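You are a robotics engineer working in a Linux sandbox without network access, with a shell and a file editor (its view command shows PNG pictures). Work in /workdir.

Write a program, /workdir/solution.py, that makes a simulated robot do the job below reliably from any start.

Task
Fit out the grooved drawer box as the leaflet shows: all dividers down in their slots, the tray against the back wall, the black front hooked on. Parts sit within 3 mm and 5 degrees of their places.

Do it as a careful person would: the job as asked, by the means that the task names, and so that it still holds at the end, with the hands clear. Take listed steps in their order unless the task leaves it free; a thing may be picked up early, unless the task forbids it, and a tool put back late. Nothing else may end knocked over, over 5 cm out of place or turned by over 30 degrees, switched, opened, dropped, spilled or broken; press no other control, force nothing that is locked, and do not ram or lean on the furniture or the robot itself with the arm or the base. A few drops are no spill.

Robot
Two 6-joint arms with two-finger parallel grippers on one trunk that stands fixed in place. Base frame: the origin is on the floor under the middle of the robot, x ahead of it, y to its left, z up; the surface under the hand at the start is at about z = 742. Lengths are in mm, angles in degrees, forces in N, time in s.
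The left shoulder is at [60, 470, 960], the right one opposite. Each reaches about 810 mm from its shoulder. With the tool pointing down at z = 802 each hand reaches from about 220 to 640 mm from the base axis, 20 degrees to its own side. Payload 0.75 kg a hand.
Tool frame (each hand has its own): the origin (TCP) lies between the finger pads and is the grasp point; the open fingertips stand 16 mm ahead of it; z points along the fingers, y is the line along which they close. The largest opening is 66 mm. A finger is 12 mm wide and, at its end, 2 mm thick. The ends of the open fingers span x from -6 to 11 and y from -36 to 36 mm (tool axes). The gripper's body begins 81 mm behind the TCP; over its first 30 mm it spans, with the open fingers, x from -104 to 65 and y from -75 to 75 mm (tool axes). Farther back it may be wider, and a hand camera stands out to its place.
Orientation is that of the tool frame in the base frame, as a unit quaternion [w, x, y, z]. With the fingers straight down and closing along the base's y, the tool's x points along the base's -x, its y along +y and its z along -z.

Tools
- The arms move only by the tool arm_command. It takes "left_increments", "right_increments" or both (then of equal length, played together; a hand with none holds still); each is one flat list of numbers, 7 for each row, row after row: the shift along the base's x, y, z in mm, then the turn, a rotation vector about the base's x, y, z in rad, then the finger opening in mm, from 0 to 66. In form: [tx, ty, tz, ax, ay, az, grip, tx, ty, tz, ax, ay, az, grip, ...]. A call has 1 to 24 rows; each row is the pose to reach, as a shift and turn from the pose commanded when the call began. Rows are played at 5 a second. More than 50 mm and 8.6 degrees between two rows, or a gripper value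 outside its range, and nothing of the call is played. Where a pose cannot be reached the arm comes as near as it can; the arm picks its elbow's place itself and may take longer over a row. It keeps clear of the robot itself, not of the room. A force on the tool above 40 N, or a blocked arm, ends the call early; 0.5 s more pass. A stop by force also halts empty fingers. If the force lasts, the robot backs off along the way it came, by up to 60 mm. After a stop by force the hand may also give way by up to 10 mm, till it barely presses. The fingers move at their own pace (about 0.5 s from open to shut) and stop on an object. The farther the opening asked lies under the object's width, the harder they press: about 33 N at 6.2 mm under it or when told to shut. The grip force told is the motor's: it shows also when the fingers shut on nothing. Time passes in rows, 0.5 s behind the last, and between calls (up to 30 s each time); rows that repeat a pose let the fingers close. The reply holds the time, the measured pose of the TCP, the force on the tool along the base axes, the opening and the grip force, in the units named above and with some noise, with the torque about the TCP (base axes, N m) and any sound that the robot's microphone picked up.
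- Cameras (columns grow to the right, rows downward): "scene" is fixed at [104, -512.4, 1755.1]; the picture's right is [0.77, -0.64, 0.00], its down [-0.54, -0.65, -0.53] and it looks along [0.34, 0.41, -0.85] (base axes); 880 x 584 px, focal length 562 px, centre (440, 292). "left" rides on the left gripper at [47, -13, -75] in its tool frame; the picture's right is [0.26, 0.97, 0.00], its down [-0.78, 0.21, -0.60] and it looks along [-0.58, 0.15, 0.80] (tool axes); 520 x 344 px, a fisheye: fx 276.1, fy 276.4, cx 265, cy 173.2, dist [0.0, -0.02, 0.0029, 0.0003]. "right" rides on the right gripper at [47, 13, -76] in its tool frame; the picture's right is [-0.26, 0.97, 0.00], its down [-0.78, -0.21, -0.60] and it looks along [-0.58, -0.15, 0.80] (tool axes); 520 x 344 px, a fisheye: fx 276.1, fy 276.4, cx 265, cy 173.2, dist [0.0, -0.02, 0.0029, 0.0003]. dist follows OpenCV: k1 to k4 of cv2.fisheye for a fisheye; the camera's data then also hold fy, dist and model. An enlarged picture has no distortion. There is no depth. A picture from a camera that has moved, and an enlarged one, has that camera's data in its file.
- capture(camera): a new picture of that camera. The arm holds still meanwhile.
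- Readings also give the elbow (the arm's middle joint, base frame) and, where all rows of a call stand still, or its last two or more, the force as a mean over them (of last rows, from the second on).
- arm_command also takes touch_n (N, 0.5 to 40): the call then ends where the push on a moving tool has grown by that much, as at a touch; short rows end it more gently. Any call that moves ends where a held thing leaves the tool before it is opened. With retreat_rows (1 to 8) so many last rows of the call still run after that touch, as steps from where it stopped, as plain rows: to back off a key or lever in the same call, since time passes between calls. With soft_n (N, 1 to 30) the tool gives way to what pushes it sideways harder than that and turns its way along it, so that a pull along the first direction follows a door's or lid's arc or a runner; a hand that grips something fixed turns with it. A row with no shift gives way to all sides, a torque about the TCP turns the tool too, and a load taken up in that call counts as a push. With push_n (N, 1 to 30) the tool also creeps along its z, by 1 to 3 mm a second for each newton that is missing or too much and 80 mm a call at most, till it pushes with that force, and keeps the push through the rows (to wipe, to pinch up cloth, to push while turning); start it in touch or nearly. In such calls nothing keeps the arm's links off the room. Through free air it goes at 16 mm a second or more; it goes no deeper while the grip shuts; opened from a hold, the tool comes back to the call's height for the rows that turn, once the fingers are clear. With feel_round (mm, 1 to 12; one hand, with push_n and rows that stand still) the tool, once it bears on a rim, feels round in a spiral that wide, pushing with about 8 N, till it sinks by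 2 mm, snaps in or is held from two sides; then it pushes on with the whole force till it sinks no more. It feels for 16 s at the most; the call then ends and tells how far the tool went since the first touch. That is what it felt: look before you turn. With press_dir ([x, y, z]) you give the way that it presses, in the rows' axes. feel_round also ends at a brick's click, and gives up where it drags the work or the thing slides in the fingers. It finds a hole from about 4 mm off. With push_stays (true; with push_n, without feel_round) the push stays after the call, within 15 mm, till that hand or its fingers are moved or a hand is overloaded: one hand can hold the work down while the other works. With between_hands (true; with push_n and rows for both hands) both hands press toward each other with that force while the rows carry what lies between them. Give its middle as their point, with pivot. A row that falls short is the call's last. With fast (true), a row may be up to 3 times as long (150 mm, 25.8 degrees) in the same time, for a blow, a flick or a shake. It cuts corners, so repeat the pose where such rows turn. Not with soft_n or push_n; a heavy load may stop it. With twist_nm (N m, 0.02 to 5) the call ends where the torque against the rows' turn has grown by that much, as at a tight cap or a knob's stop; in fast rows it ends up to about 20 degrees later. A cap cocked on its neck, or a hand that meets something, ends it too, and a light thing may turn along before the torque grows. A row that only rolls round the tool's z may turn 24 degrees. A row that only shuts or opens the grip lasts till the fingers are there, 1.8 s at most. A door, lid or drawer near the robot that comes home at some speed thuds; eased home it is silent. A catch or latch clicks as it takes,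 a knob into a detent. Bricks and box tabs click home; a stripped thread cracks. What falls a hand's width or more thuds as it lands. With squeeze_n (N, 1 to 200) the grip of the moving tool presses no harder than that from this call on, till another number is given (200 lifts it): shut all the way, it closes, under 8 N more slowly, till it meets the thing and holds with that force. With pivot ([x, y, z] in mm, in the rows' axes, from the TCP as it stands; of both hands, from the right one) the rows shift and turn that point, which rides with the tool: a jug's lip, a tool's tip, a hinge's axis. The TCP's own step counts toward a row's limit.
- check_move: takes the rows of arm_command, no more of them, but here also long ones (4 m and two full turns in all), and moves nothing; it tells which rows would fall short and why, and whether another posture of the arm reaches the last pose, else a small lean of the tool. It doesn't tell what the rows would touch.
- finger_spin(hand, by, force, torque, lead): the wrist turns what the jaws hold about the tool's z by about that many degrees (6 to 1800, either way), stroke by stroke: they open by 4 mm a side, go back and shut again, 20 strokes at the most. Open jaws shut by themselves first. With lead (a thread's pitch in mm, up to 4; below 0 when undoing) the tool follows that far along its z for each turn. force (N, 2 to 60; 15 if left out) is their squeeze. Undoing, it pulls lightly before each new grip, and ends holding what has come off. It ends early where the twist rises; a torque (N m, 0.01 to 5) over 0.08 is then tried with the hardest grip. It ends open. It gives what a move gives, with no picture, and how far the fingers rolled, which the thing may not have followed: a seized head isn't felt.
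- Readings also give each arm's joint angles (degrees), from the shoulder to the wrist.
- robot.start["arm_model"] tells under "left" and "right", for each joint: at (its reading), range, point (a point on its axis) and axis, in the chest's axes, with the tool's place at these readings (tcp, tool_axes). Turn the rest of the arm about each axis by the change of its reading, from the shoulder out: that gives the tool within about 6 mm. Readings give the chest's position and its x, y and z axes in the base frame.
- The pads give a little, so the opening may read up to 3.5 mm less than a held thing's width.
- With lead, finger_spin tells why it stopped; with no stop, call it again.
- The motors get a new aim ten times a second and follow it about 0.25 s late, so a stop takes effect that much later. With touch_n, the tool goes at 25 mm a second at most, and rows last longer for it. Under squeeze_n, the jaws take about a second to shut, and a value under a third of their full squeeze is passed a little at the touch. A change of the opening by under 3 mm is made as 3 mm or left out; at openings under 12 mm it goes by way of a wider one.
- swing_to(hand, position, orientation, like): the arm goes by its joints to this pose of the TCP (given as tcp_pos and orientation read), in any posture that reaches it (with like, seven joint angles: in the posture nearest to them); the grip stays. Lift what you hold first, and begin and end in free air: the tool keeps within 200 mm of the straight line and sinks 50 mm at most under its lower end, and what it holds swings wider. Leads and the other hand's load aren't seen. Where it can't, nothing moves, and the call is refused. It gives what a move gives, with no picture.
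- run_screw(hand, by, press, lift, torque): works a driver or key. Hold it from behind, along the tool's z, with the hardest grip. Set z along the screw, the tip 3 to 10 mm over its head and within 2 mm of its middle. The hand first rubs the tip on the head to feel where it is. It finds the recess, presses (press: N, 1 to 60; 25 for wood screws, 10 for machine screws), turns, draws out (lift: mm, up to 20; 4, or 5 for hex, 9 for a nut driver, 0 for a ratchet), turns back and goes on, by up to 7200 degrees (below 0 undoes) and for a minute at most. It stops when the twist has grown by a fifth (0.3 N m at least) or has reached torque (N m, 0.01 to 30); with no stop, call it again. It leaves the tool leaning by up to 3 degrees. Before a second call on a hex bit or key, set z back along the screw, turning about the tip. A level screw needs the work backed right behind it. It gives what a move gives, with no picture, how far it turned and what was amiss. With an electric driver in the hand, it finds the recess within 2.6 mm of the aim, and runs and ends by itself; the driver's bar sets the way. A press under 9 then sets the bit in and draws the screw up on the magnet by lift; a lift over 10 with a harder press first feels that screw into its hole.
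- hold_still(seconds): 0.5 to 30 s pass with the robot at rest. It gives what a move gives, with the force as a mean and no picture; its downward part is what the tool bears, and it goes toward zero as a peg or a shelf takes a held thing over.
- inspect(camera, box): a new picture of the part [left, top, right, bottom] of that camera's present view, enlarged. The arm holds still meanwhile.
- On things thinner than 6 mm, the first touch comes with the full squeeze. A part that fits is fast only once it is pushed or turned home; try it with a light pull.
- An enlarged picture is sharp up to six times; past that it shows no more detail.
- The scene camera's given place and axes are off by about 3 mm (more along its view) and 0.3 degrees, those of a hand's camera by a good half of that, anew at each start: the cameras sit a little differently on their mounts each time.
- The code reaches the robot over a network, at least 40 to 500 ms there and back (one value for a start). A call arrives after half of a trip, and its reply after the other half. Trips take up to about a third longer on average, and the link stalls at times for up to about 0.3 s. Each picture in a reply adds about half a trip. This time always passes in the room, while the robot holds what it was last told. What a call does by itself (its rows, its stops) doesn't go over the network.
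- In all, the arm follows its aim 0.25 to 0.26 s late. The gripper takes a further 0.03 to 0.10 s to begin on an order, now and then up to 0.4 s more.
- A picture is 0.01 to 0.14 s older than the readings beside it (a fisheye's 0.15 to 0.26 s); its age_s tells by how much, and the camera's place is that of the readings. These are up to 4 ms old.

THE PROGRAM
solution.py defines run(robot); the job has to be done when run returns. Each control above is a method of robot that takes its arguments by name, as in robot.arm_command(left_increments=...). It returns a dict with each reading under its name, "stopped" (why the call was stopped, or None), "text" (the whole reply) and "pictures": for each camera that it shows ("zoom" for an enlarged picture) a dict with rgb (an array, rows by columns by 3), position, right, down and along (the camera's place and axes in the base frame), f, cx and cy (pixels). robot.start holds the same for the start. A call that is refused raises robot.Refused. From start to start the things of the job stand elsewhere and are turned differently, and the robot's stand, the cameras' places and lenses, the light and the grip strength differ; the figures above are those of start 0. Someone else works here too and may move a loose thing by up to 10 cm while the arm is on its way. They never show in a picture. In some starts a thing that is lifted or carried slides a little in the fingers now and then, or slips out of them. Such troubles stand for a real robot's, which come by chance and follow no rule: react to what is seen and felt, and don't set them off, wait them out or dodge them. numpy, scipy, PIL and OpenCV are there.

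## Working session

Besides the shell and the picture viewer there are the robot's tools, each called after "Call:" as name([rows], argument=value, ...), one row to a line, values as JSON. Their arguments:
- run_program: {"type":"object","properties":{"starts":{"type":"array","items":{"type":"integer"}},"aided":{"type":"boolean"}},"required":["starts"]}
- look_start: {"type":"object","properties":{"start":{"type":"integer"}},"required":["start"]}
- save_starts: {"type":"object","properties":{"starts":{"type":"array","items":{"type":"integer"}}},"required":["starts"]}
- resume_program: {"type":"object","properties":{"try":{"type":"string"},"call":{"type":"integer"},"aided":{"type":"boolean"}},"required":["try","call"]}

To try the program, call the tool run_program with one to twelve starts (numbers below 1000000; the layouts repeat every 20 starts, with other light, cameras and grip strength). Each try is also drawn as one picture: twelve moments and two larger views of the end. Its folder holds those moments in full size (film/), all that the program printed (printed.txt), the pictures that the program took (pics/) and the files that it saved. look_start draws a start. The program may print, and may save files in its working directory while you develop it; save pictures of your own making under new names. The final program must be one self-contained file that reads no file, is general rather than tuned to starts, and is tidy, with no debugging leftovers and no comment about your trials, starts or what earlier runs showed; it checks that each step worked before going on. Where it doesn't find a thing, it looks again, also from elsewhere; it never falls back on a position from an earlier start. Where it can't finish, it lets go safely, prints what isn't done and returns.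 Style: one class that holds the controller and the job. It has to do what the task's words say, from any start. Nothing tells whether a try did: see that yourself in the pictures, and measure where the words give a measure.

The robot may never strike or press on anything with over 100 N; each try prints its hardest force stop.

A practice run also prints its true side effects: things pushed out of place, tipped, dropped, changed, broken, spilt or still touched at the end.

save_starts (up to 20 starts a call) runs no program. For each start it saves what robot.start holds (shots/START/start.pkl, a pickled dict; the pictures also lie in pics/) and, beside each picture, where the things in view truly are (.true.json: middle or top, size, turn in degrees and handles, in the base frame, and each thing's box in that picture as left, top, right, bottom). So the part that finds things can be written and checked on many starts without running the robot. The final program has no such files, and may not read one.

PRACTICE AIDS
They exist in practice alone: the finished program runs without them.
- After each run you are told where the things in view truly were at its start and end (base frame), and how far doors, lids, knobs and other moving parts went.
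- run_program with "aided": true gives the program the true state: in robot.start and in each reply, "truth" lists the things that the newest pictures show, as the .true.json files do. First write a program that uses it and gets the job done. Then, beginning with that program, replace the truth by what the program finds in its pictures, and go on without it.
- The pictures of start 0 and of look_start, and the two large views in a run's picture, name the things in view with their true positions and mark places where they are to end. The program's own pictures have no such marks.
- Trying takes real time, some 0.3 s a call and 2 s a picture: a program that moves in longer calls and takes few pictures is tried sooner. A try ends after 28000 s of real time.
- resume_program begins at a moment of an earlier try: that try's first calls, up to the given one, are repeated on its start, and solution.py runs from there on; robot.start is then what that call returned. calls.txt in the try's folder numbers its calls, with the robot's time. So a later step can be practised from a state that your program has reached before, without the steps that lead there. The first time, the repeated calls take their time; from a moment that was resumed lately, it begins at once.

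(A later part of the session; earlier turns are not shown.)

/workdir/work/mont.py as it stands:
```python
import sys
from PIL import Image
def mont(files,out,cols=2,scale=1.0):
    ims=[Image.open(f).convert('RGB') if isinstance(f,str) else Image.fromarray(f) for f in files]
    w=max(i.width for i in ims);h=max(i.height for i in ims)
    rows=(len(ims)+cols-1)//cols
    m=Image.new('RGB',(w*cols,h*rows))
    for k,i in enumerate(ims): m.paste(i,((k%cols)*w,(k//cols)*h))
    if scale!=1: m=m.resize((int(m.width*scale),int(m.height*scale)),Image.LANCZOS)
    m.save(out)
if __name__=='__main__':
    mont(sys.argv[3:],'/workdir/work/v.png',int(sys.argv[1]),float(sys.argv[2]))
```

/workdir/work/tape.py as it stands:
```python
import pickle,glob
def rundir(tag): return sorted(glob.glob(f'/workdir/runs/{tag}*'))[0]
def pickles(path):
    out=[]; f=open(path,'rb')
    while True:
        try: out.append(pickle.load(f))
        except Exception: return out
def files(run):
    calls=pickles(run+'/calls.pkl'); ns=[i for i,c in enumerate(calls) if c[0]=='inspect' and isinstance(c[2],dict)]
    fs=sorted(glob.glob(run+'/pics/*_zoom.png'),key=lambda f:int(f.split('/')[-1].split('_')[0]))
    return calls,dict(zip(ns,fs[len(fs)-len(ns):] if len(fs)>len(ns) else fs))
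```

```bash
cd /workdir; cut -c1-150 runs/012_start23/log.txt
```

```text
[0 t0] travel left [  95.  875. 1020.]
[0 t0] anchor left
[4 t13] travel right [ 262. -564. 1020.]
[4 t13] anchor right
[8 t29] find box
    #10 scene box: 0.88 n510 d[-4.5  3.8  7.3][-0.2 -0.2  0.4] 0.2s
      side box 34.8
[10 t29] find divider rack
    #12 scene divider rack: 0.58 n754 d[ 0.  -0.7  0.6][-0.3  0.  -0.5] 0.3s
    #12 scene divider rack: 0.42 n677 d[ 0.4 -0.8 -0.4][ 0.2 -0.  -0.5] 0.2s
[12 t29] find front holder
    #14 scene front holder: 0.49 n149 d[ 0.4 -2.3 -0.3][ 0.1 -0.1 -0.1] 0.1s
    #14 scene front holder: 0.78 n113 d[ 0.5 -2.5 -0.4][ 0.  -0.1 -0.1] 0.1s
[14 t29] find tray
    #16 scene tray: 0.82 n145 d[ 0.8 -2.  -0.3][ 0.  -0.1 -0.7] 0.1s
[16 t29] find small holder
    #18 scene small holder: 0.74 n85 d[ 1.2 -0.1 -0.1][-0.   0.1 -0.5] 0.0s
    #18 scene small holder: 0.74 n86 d[ 1.2 -0.1 -0.1][-0.   0.1 -0.5] 0.0s
[19 t29] shift_box long divider 1
[19 t29] drag [array([[ -0.99,   0.11,   0.  , 489.46]
[19 t29] travel left [476. 106. 918.]
    #24 scene box: 0.90 n295 d[ 0.1 -0.1 -0.1][-0. -0.  0.] 0.0s
    #25 left camera box: 0.88 n206 d[ 2.4 10.  -0.1][ 1.  -0.7 -1.7] 0.1s
[26 t77] travel right [ 368. -139.  918.]
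    #30 scene box: 0.89 n304 d[ 0. -0.  0.][-0. -0.  0.] 0.0s
    #31 right camera box: 0.75 n279 d[-2.1  0.9  1.5][ 1.8  3.7 -4.3] 0.1s
    [34] settle True [ 1.2  0.2 -1. ] [ 0.02 -0.15 -0.09] F[2.0, -2.8, -0.3]
    [35] settle True [-1.  -0.3  0.1] [-0.08  0.06 -0.01] F[-1.7, 1.6, -0.3]
    [36] jaws left 11.8 32.9N
    [38] settle True [-0.6  0.6  0.1] [ 0.06  0.09 -0.24] F[0.0, 0.1, -0.6]
    [40] settle True [-0.2 -0.3 -0.2] [-0.08  0.21  0.05] F[0.0, 0.8, -1.9]
    [41] jaws right 11.8 32.6N
    #48 scene box: 0.86 n315 d[3.7 3.8 0.1][ 0.  -0.  -0.1] 0.1s
    #49 left camera box: 0.79 n158 d[-0.   0.   0.3][-0.1  0.   0. ] 0.1s
   drag -> None 2.2s
   shift_box -> None 6.3s
[50 t127] pick long divider 1
[50 t127] turn_round long divider 1
[50 t127] travel left [506. 233. 883.]
    #53 scene divider rack: 0.66 n559 d[-0.1  0.1  0.1][-0. -0. -0.] 0.1s
    #53 scene long divider 1: 0.56 n88 d[-0.   0.2 -0. ][ 0.4  0.1 -0. ] 0.0s
    #54 left camera divider rack: 0.51 n430 d[-1.9 -0.6  0.3][ 0.2 -0.3 -0. ] 0.1s
    #54 left camera divider rack wide: 0.51 n430 d[-1.9 -0.6  0.3][ 0.3 -0.4 -0. ] 0.2s
    #54 left camera long divider 1: 0.42 n124 d[-0.1  0.  -0. ][ 0. -0. -0.] 0.0s
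    [57] settle True [ 0.5 -1.3  1.4] [ 0.03 -0.16  0.26] F[6.2, -3.7, 0.1]
    [58] settle True [-0.9  0.4  0.2] [0.05 0.26 0.11] F[-9.0, 5.2, -1.0]
    [59] jaws left 5.0 32.9N
   pick -> left 1.1s
[60 t152] insert long divider 1 left
[60 t152] travel left [417.  92. 894.]
[61 t158] watch right long divider 1 box
[62 t160] travel right [ 421. -163. 1068.]
    #65 right camera box: 0.74 n294 d[ 4.  -0.5  3.5][ 0.6  0.3 -0.8] 0.1s
    #65 right camera long divider 1: 0.62 n154 d[ 1.9 -1.4  0.6][-1.3 -0.3 -0.2] 0.1s
    #66 scene box: 0.86 n332 d[-0.   0.6 -0. ][-0.  -0.   0.1] 0.1s
    #66 scene long divider 1: 0.55 n95 d[-0.2  0.1  0.1][ 0.7 -0.  -0.1] 0.0s
    [67] ends long divider 1 [ -0.3   0.7 106.4] [ -0.3   0.3 105. ]
    [68] settle True [-0.2  0.8  0. ] [-0.03 -0.07 -0.05] F[-2.6, 1.0, -1.5]
    #69 right camera box: 0.73 n312 d[-0.1  0.1  0.2][0.1 0.  0. ] 0.1s
    #69 right camera long divider 1: 0.60 n154 d[-0.1 -0.2 -0.4][-0.4 -0.1  0. ] 0.1s
    #70 scene box: 0.82 n337 d[ 0.1  0.1 -0. ][-0. -0.  0.] 0.0s
    #70 scene long divider 1: 0.60 n96 d[0.1 0.1 0.1][0.5 0.1 0. ] 0.1s
    [71] ends long divider 1 [ 0.  -0.7 92.3] [ 0.  -0.7 91.4]
    [72] settle True [-0.  -0.6 -0.6] [0.11 0.08 0.03] F[6.6, -6.1, -0.7]
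    #73 right camera box: 0.75 n328 d[-0.1 -0.   0.1][ 0.  0. -0.] 0.1s
    #73 right camera long divider 1: 0.64 n150 d[ 0.2 -0.4  0. ][-1.   0.1  0. ] 0.1s
    #74 scene box: 0.80 n338 d[ 0.   0.1 -0. ][-0. -0.  0.] 0.0s
    #74 scene long divider 1: 0.61 n96 d[0.  0.1 0.1][ 0.4 -0.1 -0.1] 0.0s
    [75] ends long divider 1 [-0.   0.8 81. ] [-0.   0.4 82. ]
    #77 right camera box: 0.76 n294 d[ 0.4 -0.1  0.1][ 0. -0. -0.] 0.1s
    #77 right camera long divider 1: 0.64 n169 d[ 0.  -0.3  0.5][-0.6 -0.2  0. ] 0.1s
    #78 scene box: 0.83 n334 d[-0.3  0.1 -0. ][-0. -0.  0.] 0.0s
    #78 scene long divider 1: 0.59 n92 d[ 0.   0.2 -0.1][0.1 0.  0. ] 0.0s
    [79] ends long divider 1 [ 0.8  0.2 69.2] [ 0.8 -0.3 68.6]
    #81 right camera box: 0.75 n307 d[-0.  -0.1  0.1][ 0.   0.  -0.1] 0.1s
    #81 right camera long divider 1: 0.74 n163 d[ 0.3 -0.3 -0.3][-0.4 -0.1  0. ] 0.1s
    #82 scene box: 0.88 n322 d[ 0.   0.1 -0. ][-0.  0.  0.] 0.0s
    #82 scene long divider 1: 0.60 n83 d[-0.  -0.1  0.2][ 0.2 -0.  -0. ] 0.0s
    [83] ends long divider 1 [ 0.   0.3 49.1] [ 0.  -0.  49.2]
    #85 right camera box: 0.77 n313 d[ 0.  -0.2  0. ][ 0.   0.  -0.1] 0.1s
    #85 right camera long divider 1: 0.75 n160 d[ 0.4 -0.2  0.7][-0.5 -0.1  0. ] 0.1s
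    #86 scene box: 0.89 n318 d[ 0.   0.2 -0. ][-0.  -0.   0.1] 0.0s
    #86 scene long divider 1: 0.57 n75 d[-0.   0.2 -0.2][ 0. -0. -0.] 0.0s
    [87] ends long divider 1 [-0.6  0.4 26.2] [-0.6 -0.1 26.3]
    #89 right camera box: 0.79 n302 d[-0.3 -0.2 -0.1][-0.   0.  -0.1] 0.1s
    #89 right camera long divider 1: 0.65 n160 d[-0.2 -0.2 -0.8][-0.1  0.  -0. ] 0.1s
    #90 scene box: 0.88 n316 d[0.3 0.1 0. ][-0.   0.   0.1] 0.0s
    #90 scene long divider 1: 0.57 n74 d[ 0.1 -0.1  0.2][ 0.1 -0.1 -0.1] 0.0s
    [91] ends long divider 1 [-0.6  0.2 12.6] [-0.6  0.  11.3]
    #93 right camera box: 0.78 n294 d[-0.2 -0.1 -0. ][ 0.  0. -0.] 0.1s
    #93 right camera long divider 1: 0.67 n160 d[-0.4 -0.2  0.2][-0.2 -0.  -0. ] 0.1s
    #94 scene box: 0.88 n328 d[0.2 0.1 0. ][-0. -0.  0.] 0.0s
    #94 scene long divider 1: 0.58 n70 d[ 0.  -0.1  0.1][0.  0.1 0.1] 0.0s
    [95] ends long divider 1 [-0.9  0.5  1.8] [-0.9  0.2  1.5]
    #98 right camera box: 0.77 n360 d[-0.3 -0.1 -0. ][ 0.  0. -0.] 0.1s
    #98 right camera long divider 1: 0.66 n204 d[ 0.  -0.2  0.5][-0.8 -0.1 -0. ] 0.1s
    #99 scene box: 0.86 n339 d[0.3 0.1 0. ][-0.  0.  0.] 0.0s
    #99 scene long divider 1: 0.51 n78 d[ 0.1  0.3 -0.5][-0.4 -0.   0. ] 0.0s
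    [100] ends long divider 1 [-1.   0.4  1.7] [-1.   0.2  1.3]
   insert -> True 7.4s
[100 t213] shift_box long divider 2
   shift_box -> None 2.3s
[100 t213] pick long divider 2
[100 t213] turn_round long divider 2
[101 t217] travel left [472. 270. 882.]
    #105 scene divider rack: 0.65 n462 d[-0.1  0.1  0.1][-0.  0. -0.] 0.0s
    #105 scene long divider 2: 0.60 n121 d[-0.1  0.3 -0. ][ 0.5  0.1 -0. ] 0.0s
    #106 left camera divider rack: 0.58 n257 d[1.8 0.3 0.6][ 0.3 -0.1 -0.1] 0.1s
    #106 left camera long divider 2: 0.50 n132 d[-0.  -0.1  0. ][-0.1 -0.1  0. ] 0.0s
    [109] settle True [ 0.3 -0.3  0.9] [-0.15 -0.12  0.06] F[0.2, 0.1, -0.9]
    [110] settle True [-0.5  0.5  0.1] [0.14 0.09 0.16] F[1.9, -1.1, -1.5]
    [111] jaws left 5.0 33.4N
   pick -> left 1.6s
[112 t245] insert long divider 2 left
[112 t245] travel left [398.  16. 894.]
[114 t254] watch right long divider 2 box
    #115 right camera box: 0.73 n248 d[ 0.  -0.3 -0.2][-0.  0. -0.] 0.1s
    #115 right camera long divider 2: 0.69 n152 d[ 1.3 -1.6  1. ][-2.  -0.4  0.1] 0.1s
    #116 scene box: 0.85 n330 d[ 0.   0.1 -0. ][-0. -0.  0.] 0.0s
    #116 scene long divider 2: 0.56 n123 d[ 0.1 -0.1  0.3][ 0.4 -0.2 -0.2] 0.1s
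    [117] ends long divider 2 [  0.3   2.9 108. ] [  0.3   1.6 107.5]
    [118] settle True [-1.   0.4 -0.3] [ 0.03  0.05 -0.19] F[-4.9, 7.0, -1.5]
    #119 right camera box: 0.76 n243 d[ 0.  -0.1 -0. ][-0.  0. -0.] 0.1s
    #119 right camera long divider 2: 0.70 n156 d[0.1 0.2 0. ][0.1 0.1 0.1] 0.0s
    #120 scene box: 0.85 n317 d[-0.   0.1 -0. ][-0. -0.  0.] 0.0s
    #120 scene long divider 2: 0.62 n124 d[ 0.1 -0.   0.1][ 0.1 -0.1 -0.1] 0.0s
    [121] ends long divider 2 [ 0.8 -0.  91.7] [ 0.8 -1.1 92.2]
    [127] settle False [-0.3 -0.3  0.2] [-0.07 -0.02 -0.18] F[1.9, -2.8, 0.0]
    #128 right camera box: 0.76 n246 d[ 0. -0.  0.][ 0.  0. -0.] 0.1s
    #128 right camera long divider 2: 0.72 n157 d[-0.4  0.3  0.8][0.  0.1 0.1] 0.1s
    #129 scene box: 0.86 n319 d[-0.1  0.1 -0. ][-0. -0.  0.] 0.0s
    #129 scene long divider 2: 0.62 n124 d[ 0.1  0.1 -0.1][ 0.1 -0.1 -0.1] 0.1s
    [130] ends long divider 2 [ 0.4  0.9 82.6] [ 0.4 -0.1 82.4]
    #132 right camera box: 0.77 n236 d[ 0.  -0.   0.1][ 0.  0. -0.] 0.1s
    #132 right camera long divider 2: 0.62 n155 d[ 0.4 -0.2 -1. ][-0.3  0.1 -0. ] 0.0s
    #133 scene box: 0.86 n319 d[-0.  0. -0.][-0. -0.  0.] 0.0s
    #133 scene long divider 2: 0.61 n120 d[-0.1 -0.2  0.4][ 0.2 -0.1 -0.1] 0.0s
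    [134] ends long divider 2 [-0.7  0.8 68.2] [-0.7  0.9 68. ]
    #136 right camera box: 0.78 n205 d[0.  0.  0.1][ 0. -0.  0.] 0.1s
    #136 right camera long divider 2: 0.81 n147 d[ 0.2 -0.1  0.2][-0.3 -0.1  0. ] 0.1s
    #137 scene box: 0.84 n326 d[-0.  0. -0.][-0. -0.  0.] 0.0s
    #137 scene long divider 2: 0.64 n111 d[-0.  -0.1  0.1][-0.  0.  0.] 0.1s
    [138] ends long divider 2 [-0.6  1.1 50.6] [-0.6  1.  49. ]
    #140 right camera box: 0.79 n198 d[-0.   0.   0.1][ 0. -0.  0.] 0.1s
    #140 right camera long divider 2: 0.54 n143 d[-0.2 -0.7 -5.6][0.1 0.2 0. ] 0.1s
    #140 right camera long divider 2 wide: 0.57 n144 d[-0.8  3.3 -4.5][7.  1.3 0.2] 0.1s
    #141 scene box: 0.86 n325 d[ 0.  -0.1  0. ][-0. -0. -0.] 0.0s
    #141 scene long divider 2: 0.56 n101 d[ 0.2 -0.6  2.1][ 1.2  0.  -0.1] 0.1s
    [142] ends long divider 2 [-0.3  2.3 24.8] [-0.3  2.2 23.4]
    #144 right camera box: 0.79 n207 d[-0.   0.1  0.1][ 0.  0. -0.] 0.1s
    #144 right camera long divider 2: 0.58 n135 d[-0.6  0.5  4.5][-0.4 -0.1  0. ] 0.1s
    #145 scene box: 0.86 n331 d[ 0.   0.1 -0. ][-0. -0.  0.] 0.0s
    #145 scene long divider 2: 0.55 n101 d[ 0.2  1.  -1.6][-0.2  0.   0. ] 0.0s
    #145 scene long divider 2 wide: 0.63 n100 d[-2.4  0.5 -4.2][ 2.   0.3 -0. ] 0.0s
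    [146] ends long divider 2 [ 1.3  0.6 12.4] [ 1.3  0.5 12.6]
    #148 right camera box: 0.78 n227 d[ 0.  -0.1  0. ][ 0.  0. -0.] 0.1s
    #148 right camera long divider 2: 0.68 n135 d[ 0.1 -0.1  0.4][-0.4  0.4 -0. ] 0.1s
    #149 scene box: 0.86 n338 d[-0.   0.1 -0. ][-0. -0.  0.] 0.0s
    #149 scene long divider 2: 0.62 n96 d[ 0.   0.2 -0.2][ 0.1 -0.1 -0. ] 0.1s
    [150] ends long divider 2 [-1.1  1.3  1.5] [-1.1  1.2  1.4]
    #153 right camera box: 0.79 n238 d[ 0. -0. -0.][-0. -0. -0.] 0.1s
    #153 right camera long divider 2: 0.74 n187 d[ 0.1 -0.1  0.2][-0.6 -0.1  0. ] 0.1s
    #154 scene box: 0.86 n341 d[-0.   0.1 -0. ][ 0. -0.  0.] 0.0s
    #154 scene long divider 2: 0.58 n93 d[-0.   0.1 -0.2][-0.  0.  0.] 0.0s
    [155] ends long divider 2 [-1.2  1.2  1.6] [-1.2  1.2  1.3]
   insert -> True 7.6s
[155 t305] shift_box cross divider 1
   shift_box -> None 2.1s
[155 t305] pick cross divider 1
[156 t310] travel left [481. 314. 882.]
    #160 scene divider rack: 0.69 n294 d[-0.1  0.1  0.1][ 0. -0. -0.] 0.0s
    #160 scene cross divider 1: 0.83 n58 d[-0.3  0.3 -0. ][ 0.1  0.  -0. ] 0.0s
    #161 left camera divider rack: 0.66 n228 d[ 0.1 -0.4 -0. ][ 0.2 -0.1  0. ] 0.1s
    #161 left camera cross divider 1: 0.72 n69 d[ 0. -0. -0.][ 0.1  0.  -0. ] 0.0s
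    [164] settle True [-0.3  1.7  2.8] [0.26 0.01 0.14] F[-4.3, 1.4, 0.4]
    [165] settle True [0.7 0.  0.2] [-0.1  -0.28  0.  ] F[-1.9, 1.3, -2.5]
    [166] jaws left 4.8 33.2N
   pick -> left 1.8s
[167 t337] insert cross divider 1 left
[167 t337] travel left [314.  43. 894.]
[169 t346] watch right cross divider 1 box
[169 t346] travel right [ 153.  -39. 1023.]
    #173 right camera box: 0.63 n294 d[ 3.8 -0.9  1.8][ 0.4 -0.1  0.2] 0.1s
    #173 right camera cross divider 1: 0.79 n88 d[ 0.8 -2.2  0.3][ 0.2 -0.2 -0.1] 0.0s
    #174 scene box: 0.86 n323 d[-0.7  0.3 -0. ][ 0.  -0.  -0.2] 0.1s
    #174 scene cross divider 1: hidden
    [175] ends cross divider 1 [  2.2  -0.5 106.8] [  2.2  -1.1 106.5]
    [176] settle True [ 0.5 -0.   0.2] [-0.15 -0.05 -0.09] F[-0.1, -0.1, -1.1]
    #177 right camera box: 0.67 n279 d[-1.   0.3 -0.5][-0.   0.1  0.2] 0.1s
    #177 right camera cross divider 1: 0.84 n89 d[-0.4  0.1 -0.3][-0.1 -0.1  0. ] 0.0s
    #178 scene box: 0.85 n326 d[ 0.7 -0.2  0. ][ 0.  -0.  -0.1] 0.0s
    #178 scene cross divider 1: hidden
    [179] ends cross divider 1 [ 0.3  0.8 91.7] [ 0.3  0.2 93.1]
    [183] settle True [-0.2 -0.2  0.1] [-0.16  0.03 -0.13] F[0.2, -0.4, -0.6]
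    #184 right camera box: 0.66 n245 d[0.1 0.2 0. ][0.  0.  0.1] 0.1s
    #184 right camera cross divider 1: 0.86 n83 d[ 0.  -0.   0.5][-0.  -0.1  0. ] 0.0s
    #185 scene box: 0.86 n321 d[-0.  -0.2  0. ][-0.   0.  -0.1] 0.0s
    #185 scene cross divider 1: hidden
    [186] ends cross divider 1 [ 0.3 -0.  82.3] [ 0.3 -0.7 83. ]
    #188 right camera box: 0.68 n216 d[ 0.  -0.2 -0. ][-0.  0.  0.] 0.1s
    #188 right camera cross divider 1: 0.82 n73 d[ 0.1 -0.1  0.2][-0.1 -0.  -0.1] 0.0s
    #189 scene box: 0.86 n323 d[-0.   0.1 -0. ][-0. -0. -0.] 0.0s
    #189 scene cross divider 1: hidden
    [190] ends cross divider 1 [ 0.6 -0.  67.5] [ 0.6 -0.8 67.9]
    #192 right camera box: 0.73 n174 d[ 0.1 -0.4  0. ][ 0.  -0.  -0.1] 0.1s
    #192 right camera cross divider 1: 0.82 n67 d[ 0.3 -0.1 -0.1][ 0.1 -0.  -0.1] 0.0s
    #193 scene box: 0.86 n329 d[-0.   0.4 -0. ][-0.   0.   0.1] 0.0s
    #193 scene cross divider 1: hidden
    [194] ends cross divider 1 [ 1.  -0.3 48.4] [ 1.  -0.9 48.3]
    #196 right camera box: 0.74 n155 d[-0.  -0.   0.1][ 0. -0. -0.] 0.1s
    #196 right camera cross divider 1: 0.61 n56 d[ 0.1 -0.3 -0.1][ 0.  -0.1  0. ] 0.0s
    #197 scene box: 0.86 n343 d[ 0.   0.1 -0. ][-0. -0.  0.] 0.0s
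    #197 scene cross divider 1: hidden
    [198] ends cross divider 1 [ 1.  -0.3 25.6] [ 1.  -0.5 25.3]
    #200 right camera box: 0.74 n143 d[-0.3  0.1  0. ][-0. -0.  0.] 0.1s
    #200 right camera cross divider 1: 0.67 n50 d[ 0.  -0.1 -0.4][-0.2 -0.2  0. ] 0.0s
    #201 scene box: 0.86 n342 d[ 0.3 -0.   0. ][-0. -0. -0.] 0.0s
    #201 scene cross divider 1: hidden
    [202] ends cross divider 1 [ 0.8 -0.1  9.7] [ 0.8 -0.7 10.7]
    #204 right camera box: 0.75 n162 d[ 0.1 -0.  -0. ][-0.  0.  0.] 0.1s
    #204 right camera cross divider 1: 0.52 n37 d[ 0.3 -0.   0.3][-0.2 -0.6  0. ] 0.0s
    #204 right camera cross divider 1 wide: 0.83 n30 d[-0.5  4.8 -6.8][ 0.1 -0.3  0.2] 0.0s
    #205 scene box: 0.87 n343 d[-0.1 -0.  -0. ][-0.  0. -0.] 0.0s
    #205 scene cross divider 1: hidden
    [206] ends cross divider 1 [-4.  -0.6 -5.9] [-4.  -0.3 -5.9]
    #209 right camera box: 0.68 n256 d[-0.1 -0.1 -0. ][-0.  0.  0.] 0.1s
    #209 right camera cross divider 1: 0.78 n72 d[1.  0.  6.5][ 0.1 -1.3 -0. ] 0.0s
    #210 scene box: 0.86 n322 d[-0.   0.1  0. ][-0.  0. -0.] 0.0s
    #210 scene cross divider 1: hidden
    [211] ends cross divider 1 [-4.   0.4  0.4] [-4.   0.6  0.7]
   insert -> False 7.1s
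  box: [411.   54.9 742. ] yaw -173.3 tilt 0.0 in None side 35
  divider rack: [478.5 335.6 740.3] yaw 8.7 tilt 0.3 in None side 0
  long divider 1: [407.8  91.2 751.5] yaw -173.3 tilt 1.7 in box side -0
  long divider 2: [416.6  17.5 751.4] yaw -173.3 tilt 1.2 in box side -0
  cross divider 1: [315.7  47.7 750.5] yaw -83.2 tilt 1.6 in box side 0
  cross divider 2: [475.3 356.4 748.2] yaw 8.7 tilt 0.3 in divider rack side 0
  short divider 1: [469.  397.9 748. ] yaw 8.7 tilt 0.3 in divider rack side 0
  short divider 2: [462.7 439.4 747.9] yaw 8.7 tilt 0.3 in divider rack side 0
  front holder: [ 458.9 -279.8  739.9] yaw -179.9 tilt 0.0 in None side 0
  front: [ 458.9 -279.8  747.9] yaw -179.9 tilt 0.0 in front holder side 0
  tray: [ 559.4 -389.1  739.9] yaw 176.5 tilt 0.0 in None side 0
  small holder: [ 352.6 -433.1  739.9] yaw -6.3 tilt 0.1 in None side 0
  tray divider 1: [ 355.  -411.3  747.9] yaw -6.3 tilt 0.1 in small holder side 0
  tray divider 2: [ 350.2 -455.   748. ] yaw -6.3 tilt 0.1 in small holder side 0
  left offsets [ 0.29  0.07  0.06 -1.46 -0.32 -1.45] sag [ 0.02  1.11  0.59 -0.04 -0.07 -0.01] fric [0.15 0.92 0.35 0.23 0.14 0.16]
  right offsets [ 1.14  0.15  0.38 -4.41 -1.38 -2.01] sag [0.   1.1  0.43 0.02 0.   0.02] fric [0.19 0.75 0.37 0.23 0.25 0.17]
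  mat 364.0 leaflet [726. -70. 805.] [100.   220.13  65.  ]
```

View /workdir/runs/012_start23/film.png

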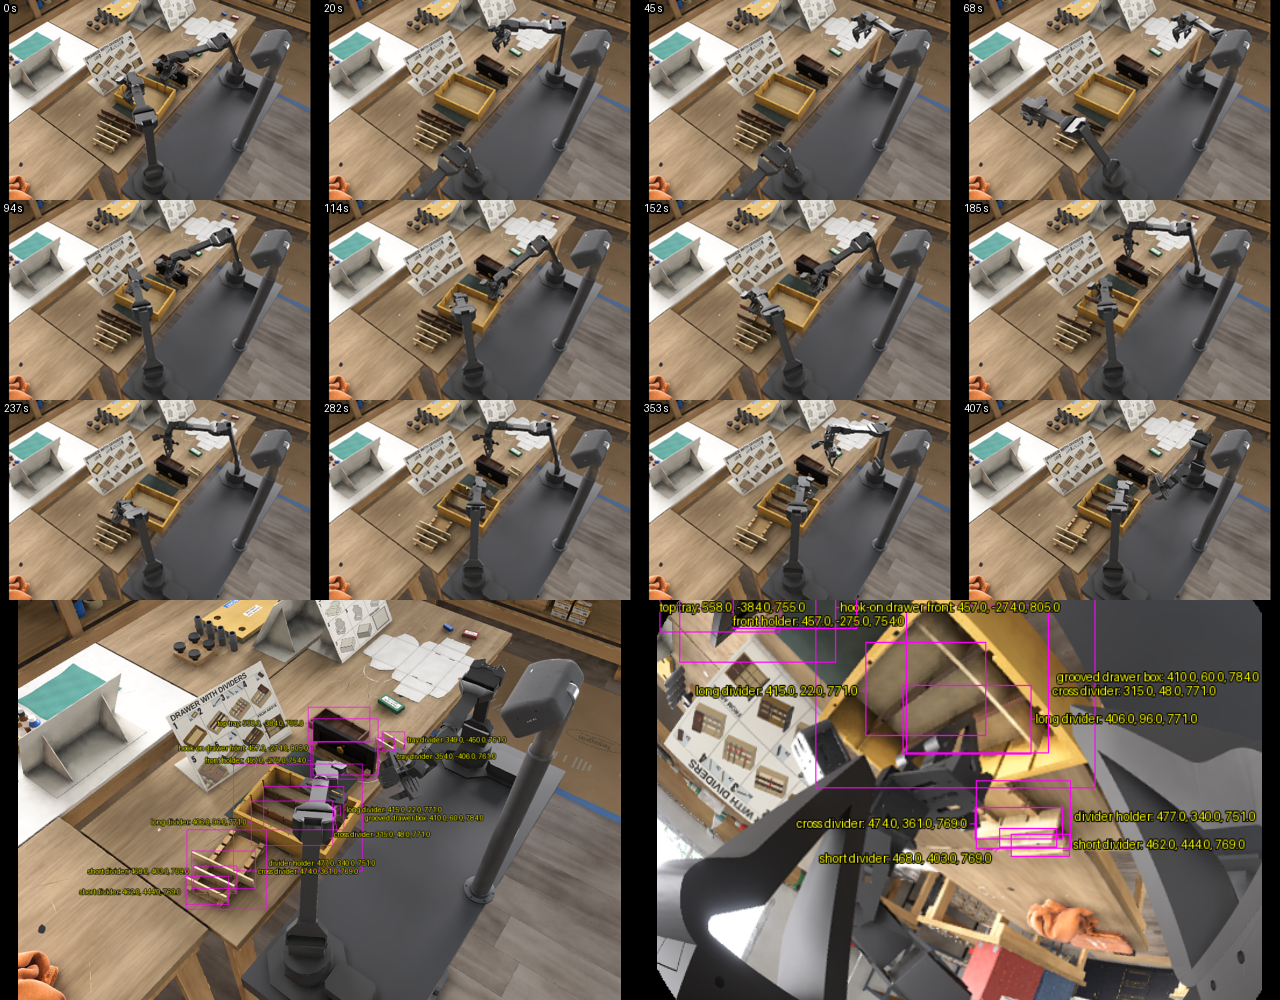

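```bash
cd /workdir; grep -n "insert\|ends\|settle\|STOP\|jaws\|travel\|drag" runs/012_start20/log.txt | cut -c1-130; tail -22 runs/012_start20/log.txt | cut -c1-150; ls -la --time-style=full-iso runs/012_start20 | head -20; cat runs/012_start20/printed.txt | tail -5
```

```text
1:[0 t0] travel left [  79.  692. 1020.]
3:[4 t17] travel right [ 262. -564. 1020.]
20:[19 t34] drag [array([[ -0.  ,   1.  ,   0.  , 493.77]
21:[19 t34] travel left [414. 133. 918.]
24:[26 t83] travel right [ 534. -198.  918.]
27:    [34] settle True [ 0.8 -1.3  1. ] [-0.11 -0.2   0.01] F[5.3, -5.5, 0.3]
28:    [36] settle True [ 0.6 -0.4  1.5] [-0.06 -0.01  0.16] F[-4.3, 2.9, -0.1]
29:    [37] jaws left 11.8 29.5N
30:    [39] settle True [-1.   0.6 -1.5] [-0.01  0.13  0.04] F[0.1, 0.2, -1.0]
31:    [40] settle True [0.4 0.1 0.7] [0.11 0.02 0.05] F[8.7, 5.0, -0.2]
32:    [41] jaws right 11.9 30.2N
36:   drag -> None 2.2s
39:[50 t137] travel left [525. 240. 883.]
45:    [58] settle True [-1.6  0.8 -0.5] [0.11 0.27 0.  ] F[-3.6, 2.0, -0.1]
46:    [59] settle True [-0.  -0.2 -0.7] [ 0.11  0.09 -0.02] F[-0.9, -0.3, -0.7]
47:    [60] jaws left 4.9 29.5N
49:[61 t166] insert long divider 1 left
50:[61 t166] travel left [363.  33. 893.]
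53:[65 t183] travel right [ 490. -185. 1055.]
59:    [70] ends long divider 1 [  0.3  -2.6 104.8] [  0.2  -2.9 102. ]
60:    [71] settle True [ 0.7  0.2 -1.7] [-0.13 -0.1  -0.16] F[4.4, -5.0, 0.6]
65:    [74] ends long divider 1 [-0.4  1.2 90.2] [-0.4  0.4 90.5]
66:    [79] settle True [ 0.2  0.1 -0.8] [-0.   -0.02  0.1 ] F[-0.4, 0.9, -1.6]
71:    [82] ends long divider 1 [-0.3 -0.1 80.8] [-0.3  0.3 81.4]
76:    [86] ends long divider 1 [-0.3  0.2 68.1] [-0.3  0.3 67.8]
81:    [90] ends long divider 1 [ 0.9  0.3 48.4] [ 0.9  0.3 48.5]
87:    [94] ends long divider 1 [-0.6 -0.2 26.1] [-0.6  0.  26.4]
93:    [98] ends long divider 1 [-0.4 -0.1 10.8] [-0.4  0.1  9.1]
98:    [102] ends long divider 1 [-0.6 -0.3  1.8] [-0.6 -0.2  1.4]
103:    [107] ends long divider 1 [-0.4 -0.   1.4] [-0.4  0.   1.6]
104:   insert -> True 8.0s
108:[108 t250] travel left [498. 282. 882.]
113:    [115] settle True [-0.6 -0.3  1.4] [ 0.04  0.15 -0.24] F[-3.2, 1.7, -0.5]
114:    [116] settle True [-0.   0.4 -0.5] [0.23 0.11 0.22] F[0.9, -1.5, -1.7]
115:    [117] jaws left 4.9 30.3N
117:[118 t274] insert long divider 2 left
118:[118 t274] travel left [440.  45. 893.]
121:[120 t286] travel right [ 527. -141.  995.]
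127:    [124] ends long divider 2 [ -0.8  -0.6 109.2] [-1.9 -2.5 82.2]
128:    [126] settle True [ 0.2 -0.2 -0.7] [-0.09  0.22  0.37] F[9.6, -8.8, 0.4]
133:    [129] ends long divider 2 [-0.3 -1.1 91.8] [-0.3  0.5 91.2]
134:    [130] settle True [-0.1  0.5 -0.6] [ 0.1  -0.03  0.03] F[6.7, -5.2, 1.0]
140:    [133] ends long divider 2 [-0.7  1.1 83.6] [-0.7  1.8 83.6]
141:    [139] settle False [-0.1  0.2 -1.7] [ 0.01 -0.06  0.1 ] F[10.4, -9.4, -0.4]
146:    [142] ends long divider 2 [-0.6 -0.3 80.5] [-0.6  0.3 80.3]
151:    [146] ends long divider 2 [-0.7 -1.1 79.5] [-1.1  1.6 64.2]
156:    [150] ends long divider 2 [-0.4 -5.9 91.9] [-1.6  0.8 64.3]
157:    [156] settle False [-0.4  0.9 -0.9] [0.21 0.04 0.15] F[1.3, -1.5, -1.7]
162:    [159] ends long divider 2 [-1.2  1.8 84.6] [-1.2 -2.5 81.7]
163:    [162] settle True [ 0.  -0.5  0.1] [-0.11 -0.13 -0.06] F[8.1, -6.8, -0.6]
170:    [165] ends long divider 2 [ 0.3 -1.6 81.6] [ 0.3 -2.8 81.1]
171:    [166] settle True [-0.2 -0.1 -0.9] [ 0.05 -0.26 -0.1 ] F[10.6, -9.0, -0.8]
176:    [169] ends long divider 2 [ 0.2  1.3 78.7] [ 0.2 -1.3 79.7]
181:    [173] ends long divider 2 [-0.4  0.7 65.1] [-0.6 -1.3 78.6]
186:    [177] ends long divider 2 [-1.   0.  77.5] [-1.3 -3.3 90.3]
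187:    [183] settle False [-0.3  0.4  0.4] [-0.04  0.01 -0.04] F[-4.0, 2.8, -1.7]
193:    [186] ends long divider 2 [ 0.   0.1 84. ] [ 0.   2.1 85.1]
198:    [190] ends long divider 2 [-0.9  0.1 78.6] [-1.4  1.1 59.6]
203:    [194] ends long divider 2 [ 0.  -2.1 97.1] [-2.1  0.7 59.8]
204:   insert -> False 11.5s
    #192 right camera long divider 2: 0.75 n129 d[ 0.1  1.3 -1.3][ 2.9 -0.3  0. ] 0.1s
    #193 scene box: 0.86 n294 d[ 0.1 -0.   0. ][-0. -0.  0.] 0.0s
    #193 scene long divider 2: 0.67 n99 d[ 0.  -0.2  0.2][-0.1  0.1  0.1] 0.0s
    [194] ends long divider 2 [ 0.  -2.1 97.1] [-2.1  0.7 59.8]
   insert -> False 11.5s
  box: [402.1  37.7 741.8] yaw -100.2 tilt 0.1 in None side 29
  divider rack: [513.9 344.6 740.2] yaw -0.8 tilt 0.2 in None side 0
  long divider 1: [366.   44.6 751.3] yaw -100.2 tilt 1.1 in box side 0
  long divider 2: [437.6  32.5 828.3] yaw -99.7 tilt 6.7 in left side 0
  cross divider 1: [513.7 323.6 748.2] yaw -0.8 tilt 0.2 in divider rack side 0
  cross divider 2: [514.3 365.6 748.1] yaw -0.8 tilt 0.2 in divider rack side 0
  short divider 1: [514.8 407.6 748. ] yaw -0.8 tilt 0.2 in divider rack side 0
  short divider 2: [515.4 449.6 747.9] yaw -0.8 tilt 0.2 in divider rack side 0
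  front holder: [ 508.9 -289.   740. ] yaw 172.2 tilt 0.0 in None side 0
  front: [ 508.9 -289.   748. ] yaw 172.2 tilt 0.0 in front holder side 0
  tray: [ 561.4 -411.   740. ] yaw 177.9 tilt 0.0 in None side 0
  small holder: [ 354.2 -428.2  739.9] yaw 173.0 tilt 0.1 in None side 0
  tray divider 1: [ 351.5 -450.1  747.9] yaw 173.0 tilt 0.1 in small holder side 0
  tray divider 2: [ 356.9 -406.4  747.9] yaw 173.0 tilt 0.1 in small holder side 0
  left offsets [-1.16  0.05  0.41  4.37 -0.79  1.36] sag [-0.01  1.28  0.66  0.1  -0.16  0.07] fric [0.18 0.94 0.28 0.24 0.06 0.15]
  right offsets [ 0.32  0.06 -0.2   0.    0.05 -0.43] sag [ 0.02  1.11  0.49  0.01 -0.03  0.01] fric [0.19 0.74 0.31 0.24 0.22 0.24]
  mat 364.0 leaflet [719.  29. 805.] [100.   261.82  65.  ]
total 4992
drwxr-xr-x  6 agent agent    4096 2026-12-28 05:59:32.029942543 +0000 .
drwxr-xr-x 17 agent agent    4096 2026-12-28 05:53:41.365958291 +0000 ..
drwxr-xr-x  2 agent agent    4096 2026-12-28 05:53:41.986579883 +0000 __pycache__
-rw-r--r--  1 agent agent 3350093 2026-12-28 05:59:12.207171110 +0000 calls.pkl
-rw-r--r--  1 agent agent    4213 1970-01-01 00:00:00.000000000 +0000 calls.txt
drwxr-xr-x  2 agent agent    4096 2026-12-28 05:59:32.001942544 +0000 film
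-rw-r--r--  1 agent agent 1628826 1970-01-01 00:00:00.000000000 +0000 film.png
drwxr-xr-x  2 agent agent    4096 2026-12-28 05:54:04.177957267 +0000 fits
-rw-r--r--  1 agent agent   14829 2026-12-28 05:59:12.529943419 +0000 log.txt
-rw-r--r--  1 agent agent   73054 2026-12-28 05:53:41.950276165 +0000 main.py
drwxr-xr-x  2 agent agent    4096 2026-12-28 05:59:10.702115803 +0000 pics
-rw-r--r--  1 agent agent      37 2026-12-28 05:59:12.525943419 +0000 printed.txt
-rw-r--r--  1 agent agent     211 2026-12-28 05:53:41.371751409 +0000 solution.py
ERR the long divider 2 did not go in
```

```bash
cd /workdir; sed -n 120,160p runs/012_start20/log.txt | cut -c1-130; cd work; python3 fits.py 012_start20 140 141 144 145 -c 2 -s 1.0
```

```text
[120 t286] watch right long divider 2 box
[120 t286] travel right [ 527. -141.  995.]
    #122 right camera box: 0.79 n299 d[-0.8 -0.3 -0.6][-0.1  0.1  0. ] 0.1s
    #122 right camera long divider 2: 0.52 n135 d[ 0.8 -0.1 -3.8][ 3.6 -1.2  0.5] 0.1s
    #122 right camera long divider 2 wide: 0.53 n148 d[ -3.7   4.  -10.9][ 6.2  4.8 -0.2] 0.1s
    #123 scene box: 0.86 n291 d[ 0.3 -0.2 -0. ][-0. -0. -0.] 0.1s
    #123 scene long divider 2: 0.66 n113 d[-1.1  1.6 -1.9][ 0.6 -0.5 -0.6] 0.1s
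    [124] ends long divider 2 [ -0.8  -0.6 109.2] [-1.9 -2.5 82.2]
    [126] settle True [ 0.2 -0.2 -0.7] [-0.09  0.22  0.37] F[9.6, -8.8, 0.4]
    #127 right camera box: 0.78 n295 d[0.4 0.5 0.1][ 0. -0. -0.] 0.1s
    #127 right camera long divider 2: 0.63 n138 d[0.1 0.9 0.2][ 0.1 -0.3  0. ] 0.1s
    #128 scene box: 0.85 n292 d[-0.3 -0.4 -0. ][-0. -0.  0.] 0.0s
    #128 scene long divider 2: 0.65 n108 d[-0.2  0.1 -0.1][ 0.2  0.1 -0.1] 0.1s
    [129] ends long divider 2 [-0.3 -1.1 91.8] [-0.3  0.5 91.2]
    [130] settle True [-0.1  0.5 -0.6] [ 0.1  -0.03  0.03] F[6.7, -5.2, 1.0]
    #131 right camera box: 0.79 n294 d[-0.5  0.1  0.1][ 0.  0. -0.] 0.1s
    #131 right camera long divider 2: 0.49 n133 d[ 0.1 -0.6  2.4][-0.7 -0.8  0.1] 0.1s
    #131 right camera long divider 2 wide: 0.72 n135 d[ 1.2 -0.4  2.2][-1.3 -3.9  0.5] 0.1s
    #132 scene box: 0.87 n293 d[ 0.4 -0.   0. ][-0. -0.  0.] 0.0s
    #132 scene long divider 2: 0.56 n108 d[-0.   0.3  0.1][ 0.5  0.2 -0.3] 0.1s
    [133] ends long divider 2 [-0.7  1.1 83.6] [-0.7  1.8 83.6]
    [139] settle False [-0.1  0.2 -1.7] [ 0.01 -0.06  0.1 ] F[10.4, -9.4, -0.4]
    #140 right camera box: 0.78 n295 d[0.  0.1 0. ][ 0. -0.  0.] 0.1s
    #140 right camera long divider 2: 0.76 n132 d[0.1 0.3 0.1][-0.  -0.3  0. ] 0.1s
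    #141 scene box: 0.87 n297 d[ 0. -0. -0.][ 0. -0. -0.] 0.0s
    #141 scene long divider 2: 0.56 n104 d[-0.  -0.1  0. ][0.  0.1 0. ] 0.1s
    [142] ends long divider 2 [-0.6 -0.3 80.5] [-0.6  0.3 80.3]
    #144 right camera box: 0.80 n289 d[ 0.1 -0.1 -0.1][-0.   0.  -0.1] 0.1s
    #144 right camera long divider 2: 0.61 n126 d[-0.4  2.1 -3. ][3.5 1.1 0. ] 0.1s
    #145 scene box: 0.86 n302 d[-0.  0. -0.][-0. -0.  0.] 0.0s
    #145 scene long divider 2: 0.65 n103 d[ 0.1 -0.6  0.5][-0.1  0.3  0.2] 0.0s
    [146] ends long divider 2 [-0.7 -1.1 79.5] [-1.1  1.6 64.2]
    #148 right camera box: 0.78 n297 d[-0.  0. -0.][-0.  0. -0.] 0.1s
    #148 right camera long divider 2: 0.72 n129 d[-0.1  1.3 -1.4][ 1.9  0.1 -0. ] 0.1s
    #149 scene box: 0.86 n299 d[-0.  0. -0.][-0. -0.  0.] 0.0s
    #149 scene long divider 2: 0.62 n101 d[-0.2 -0.7 -0.1][-0.6  0.2  0.4] 0.1s
    [150] ends long divider 2 [-0.4 -5.9 91.9] [-1.6  0.8 64.3]
    [156] settle False [-0.4  0.9 -0.9] [0.21 0.04 0.15] F[1.3, -1.5, -1.7]
    #157 right camera box: 0.78 n296 d[-0.2  0.3  0.1][0.  0.  0.1] 0.1s
    #157 right camera long divider 2: 0.60 n133 d[ 0.3 -0.4  2.1][-0.7 -1.2 -0.2] 0.1s
    #158 scene box: 0.87 n292 d[ 0.1 -0.1  0. ][-0. -0. -0.] 0.0s
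```

View /workdir/work/v.png

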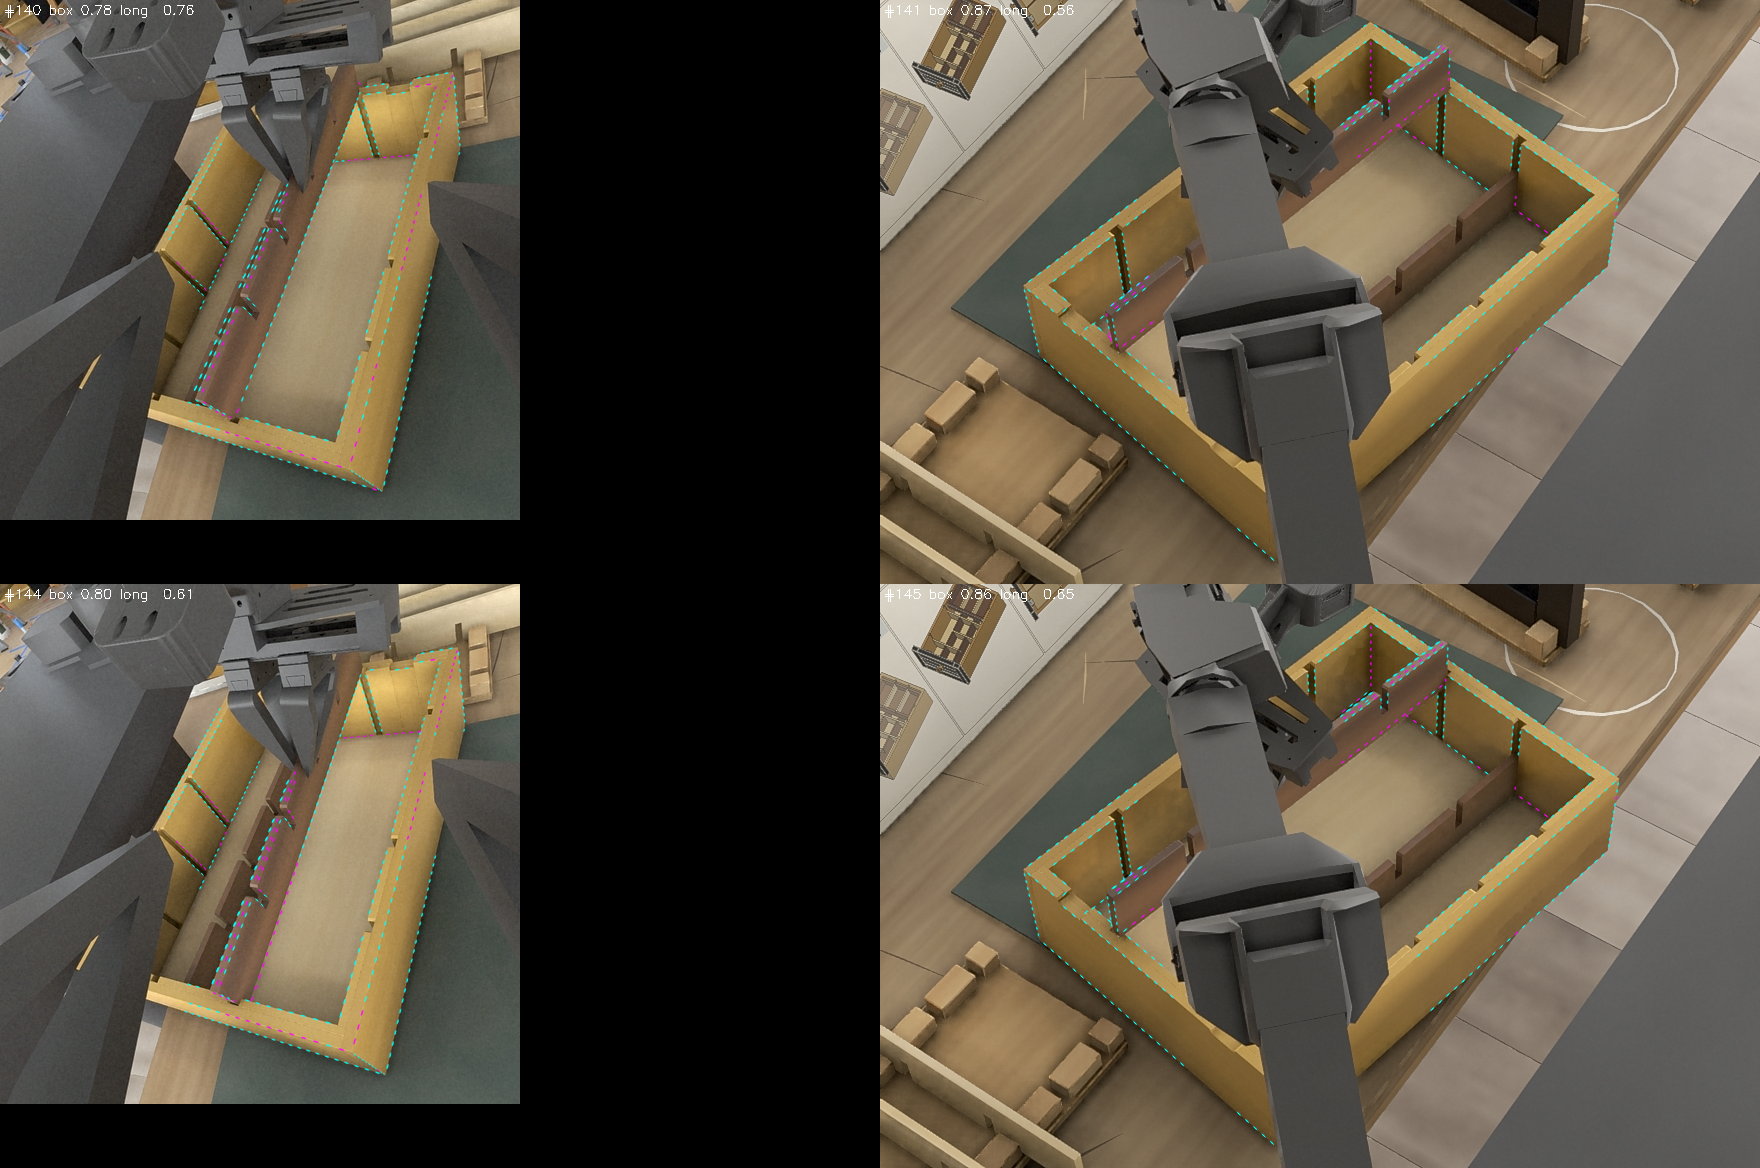

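```bash
cd /workdir/work; python3 fits.py 012_start20 122 140 144 148 -c 2 -s 1.6 -raw
```

```text
(no output)
```

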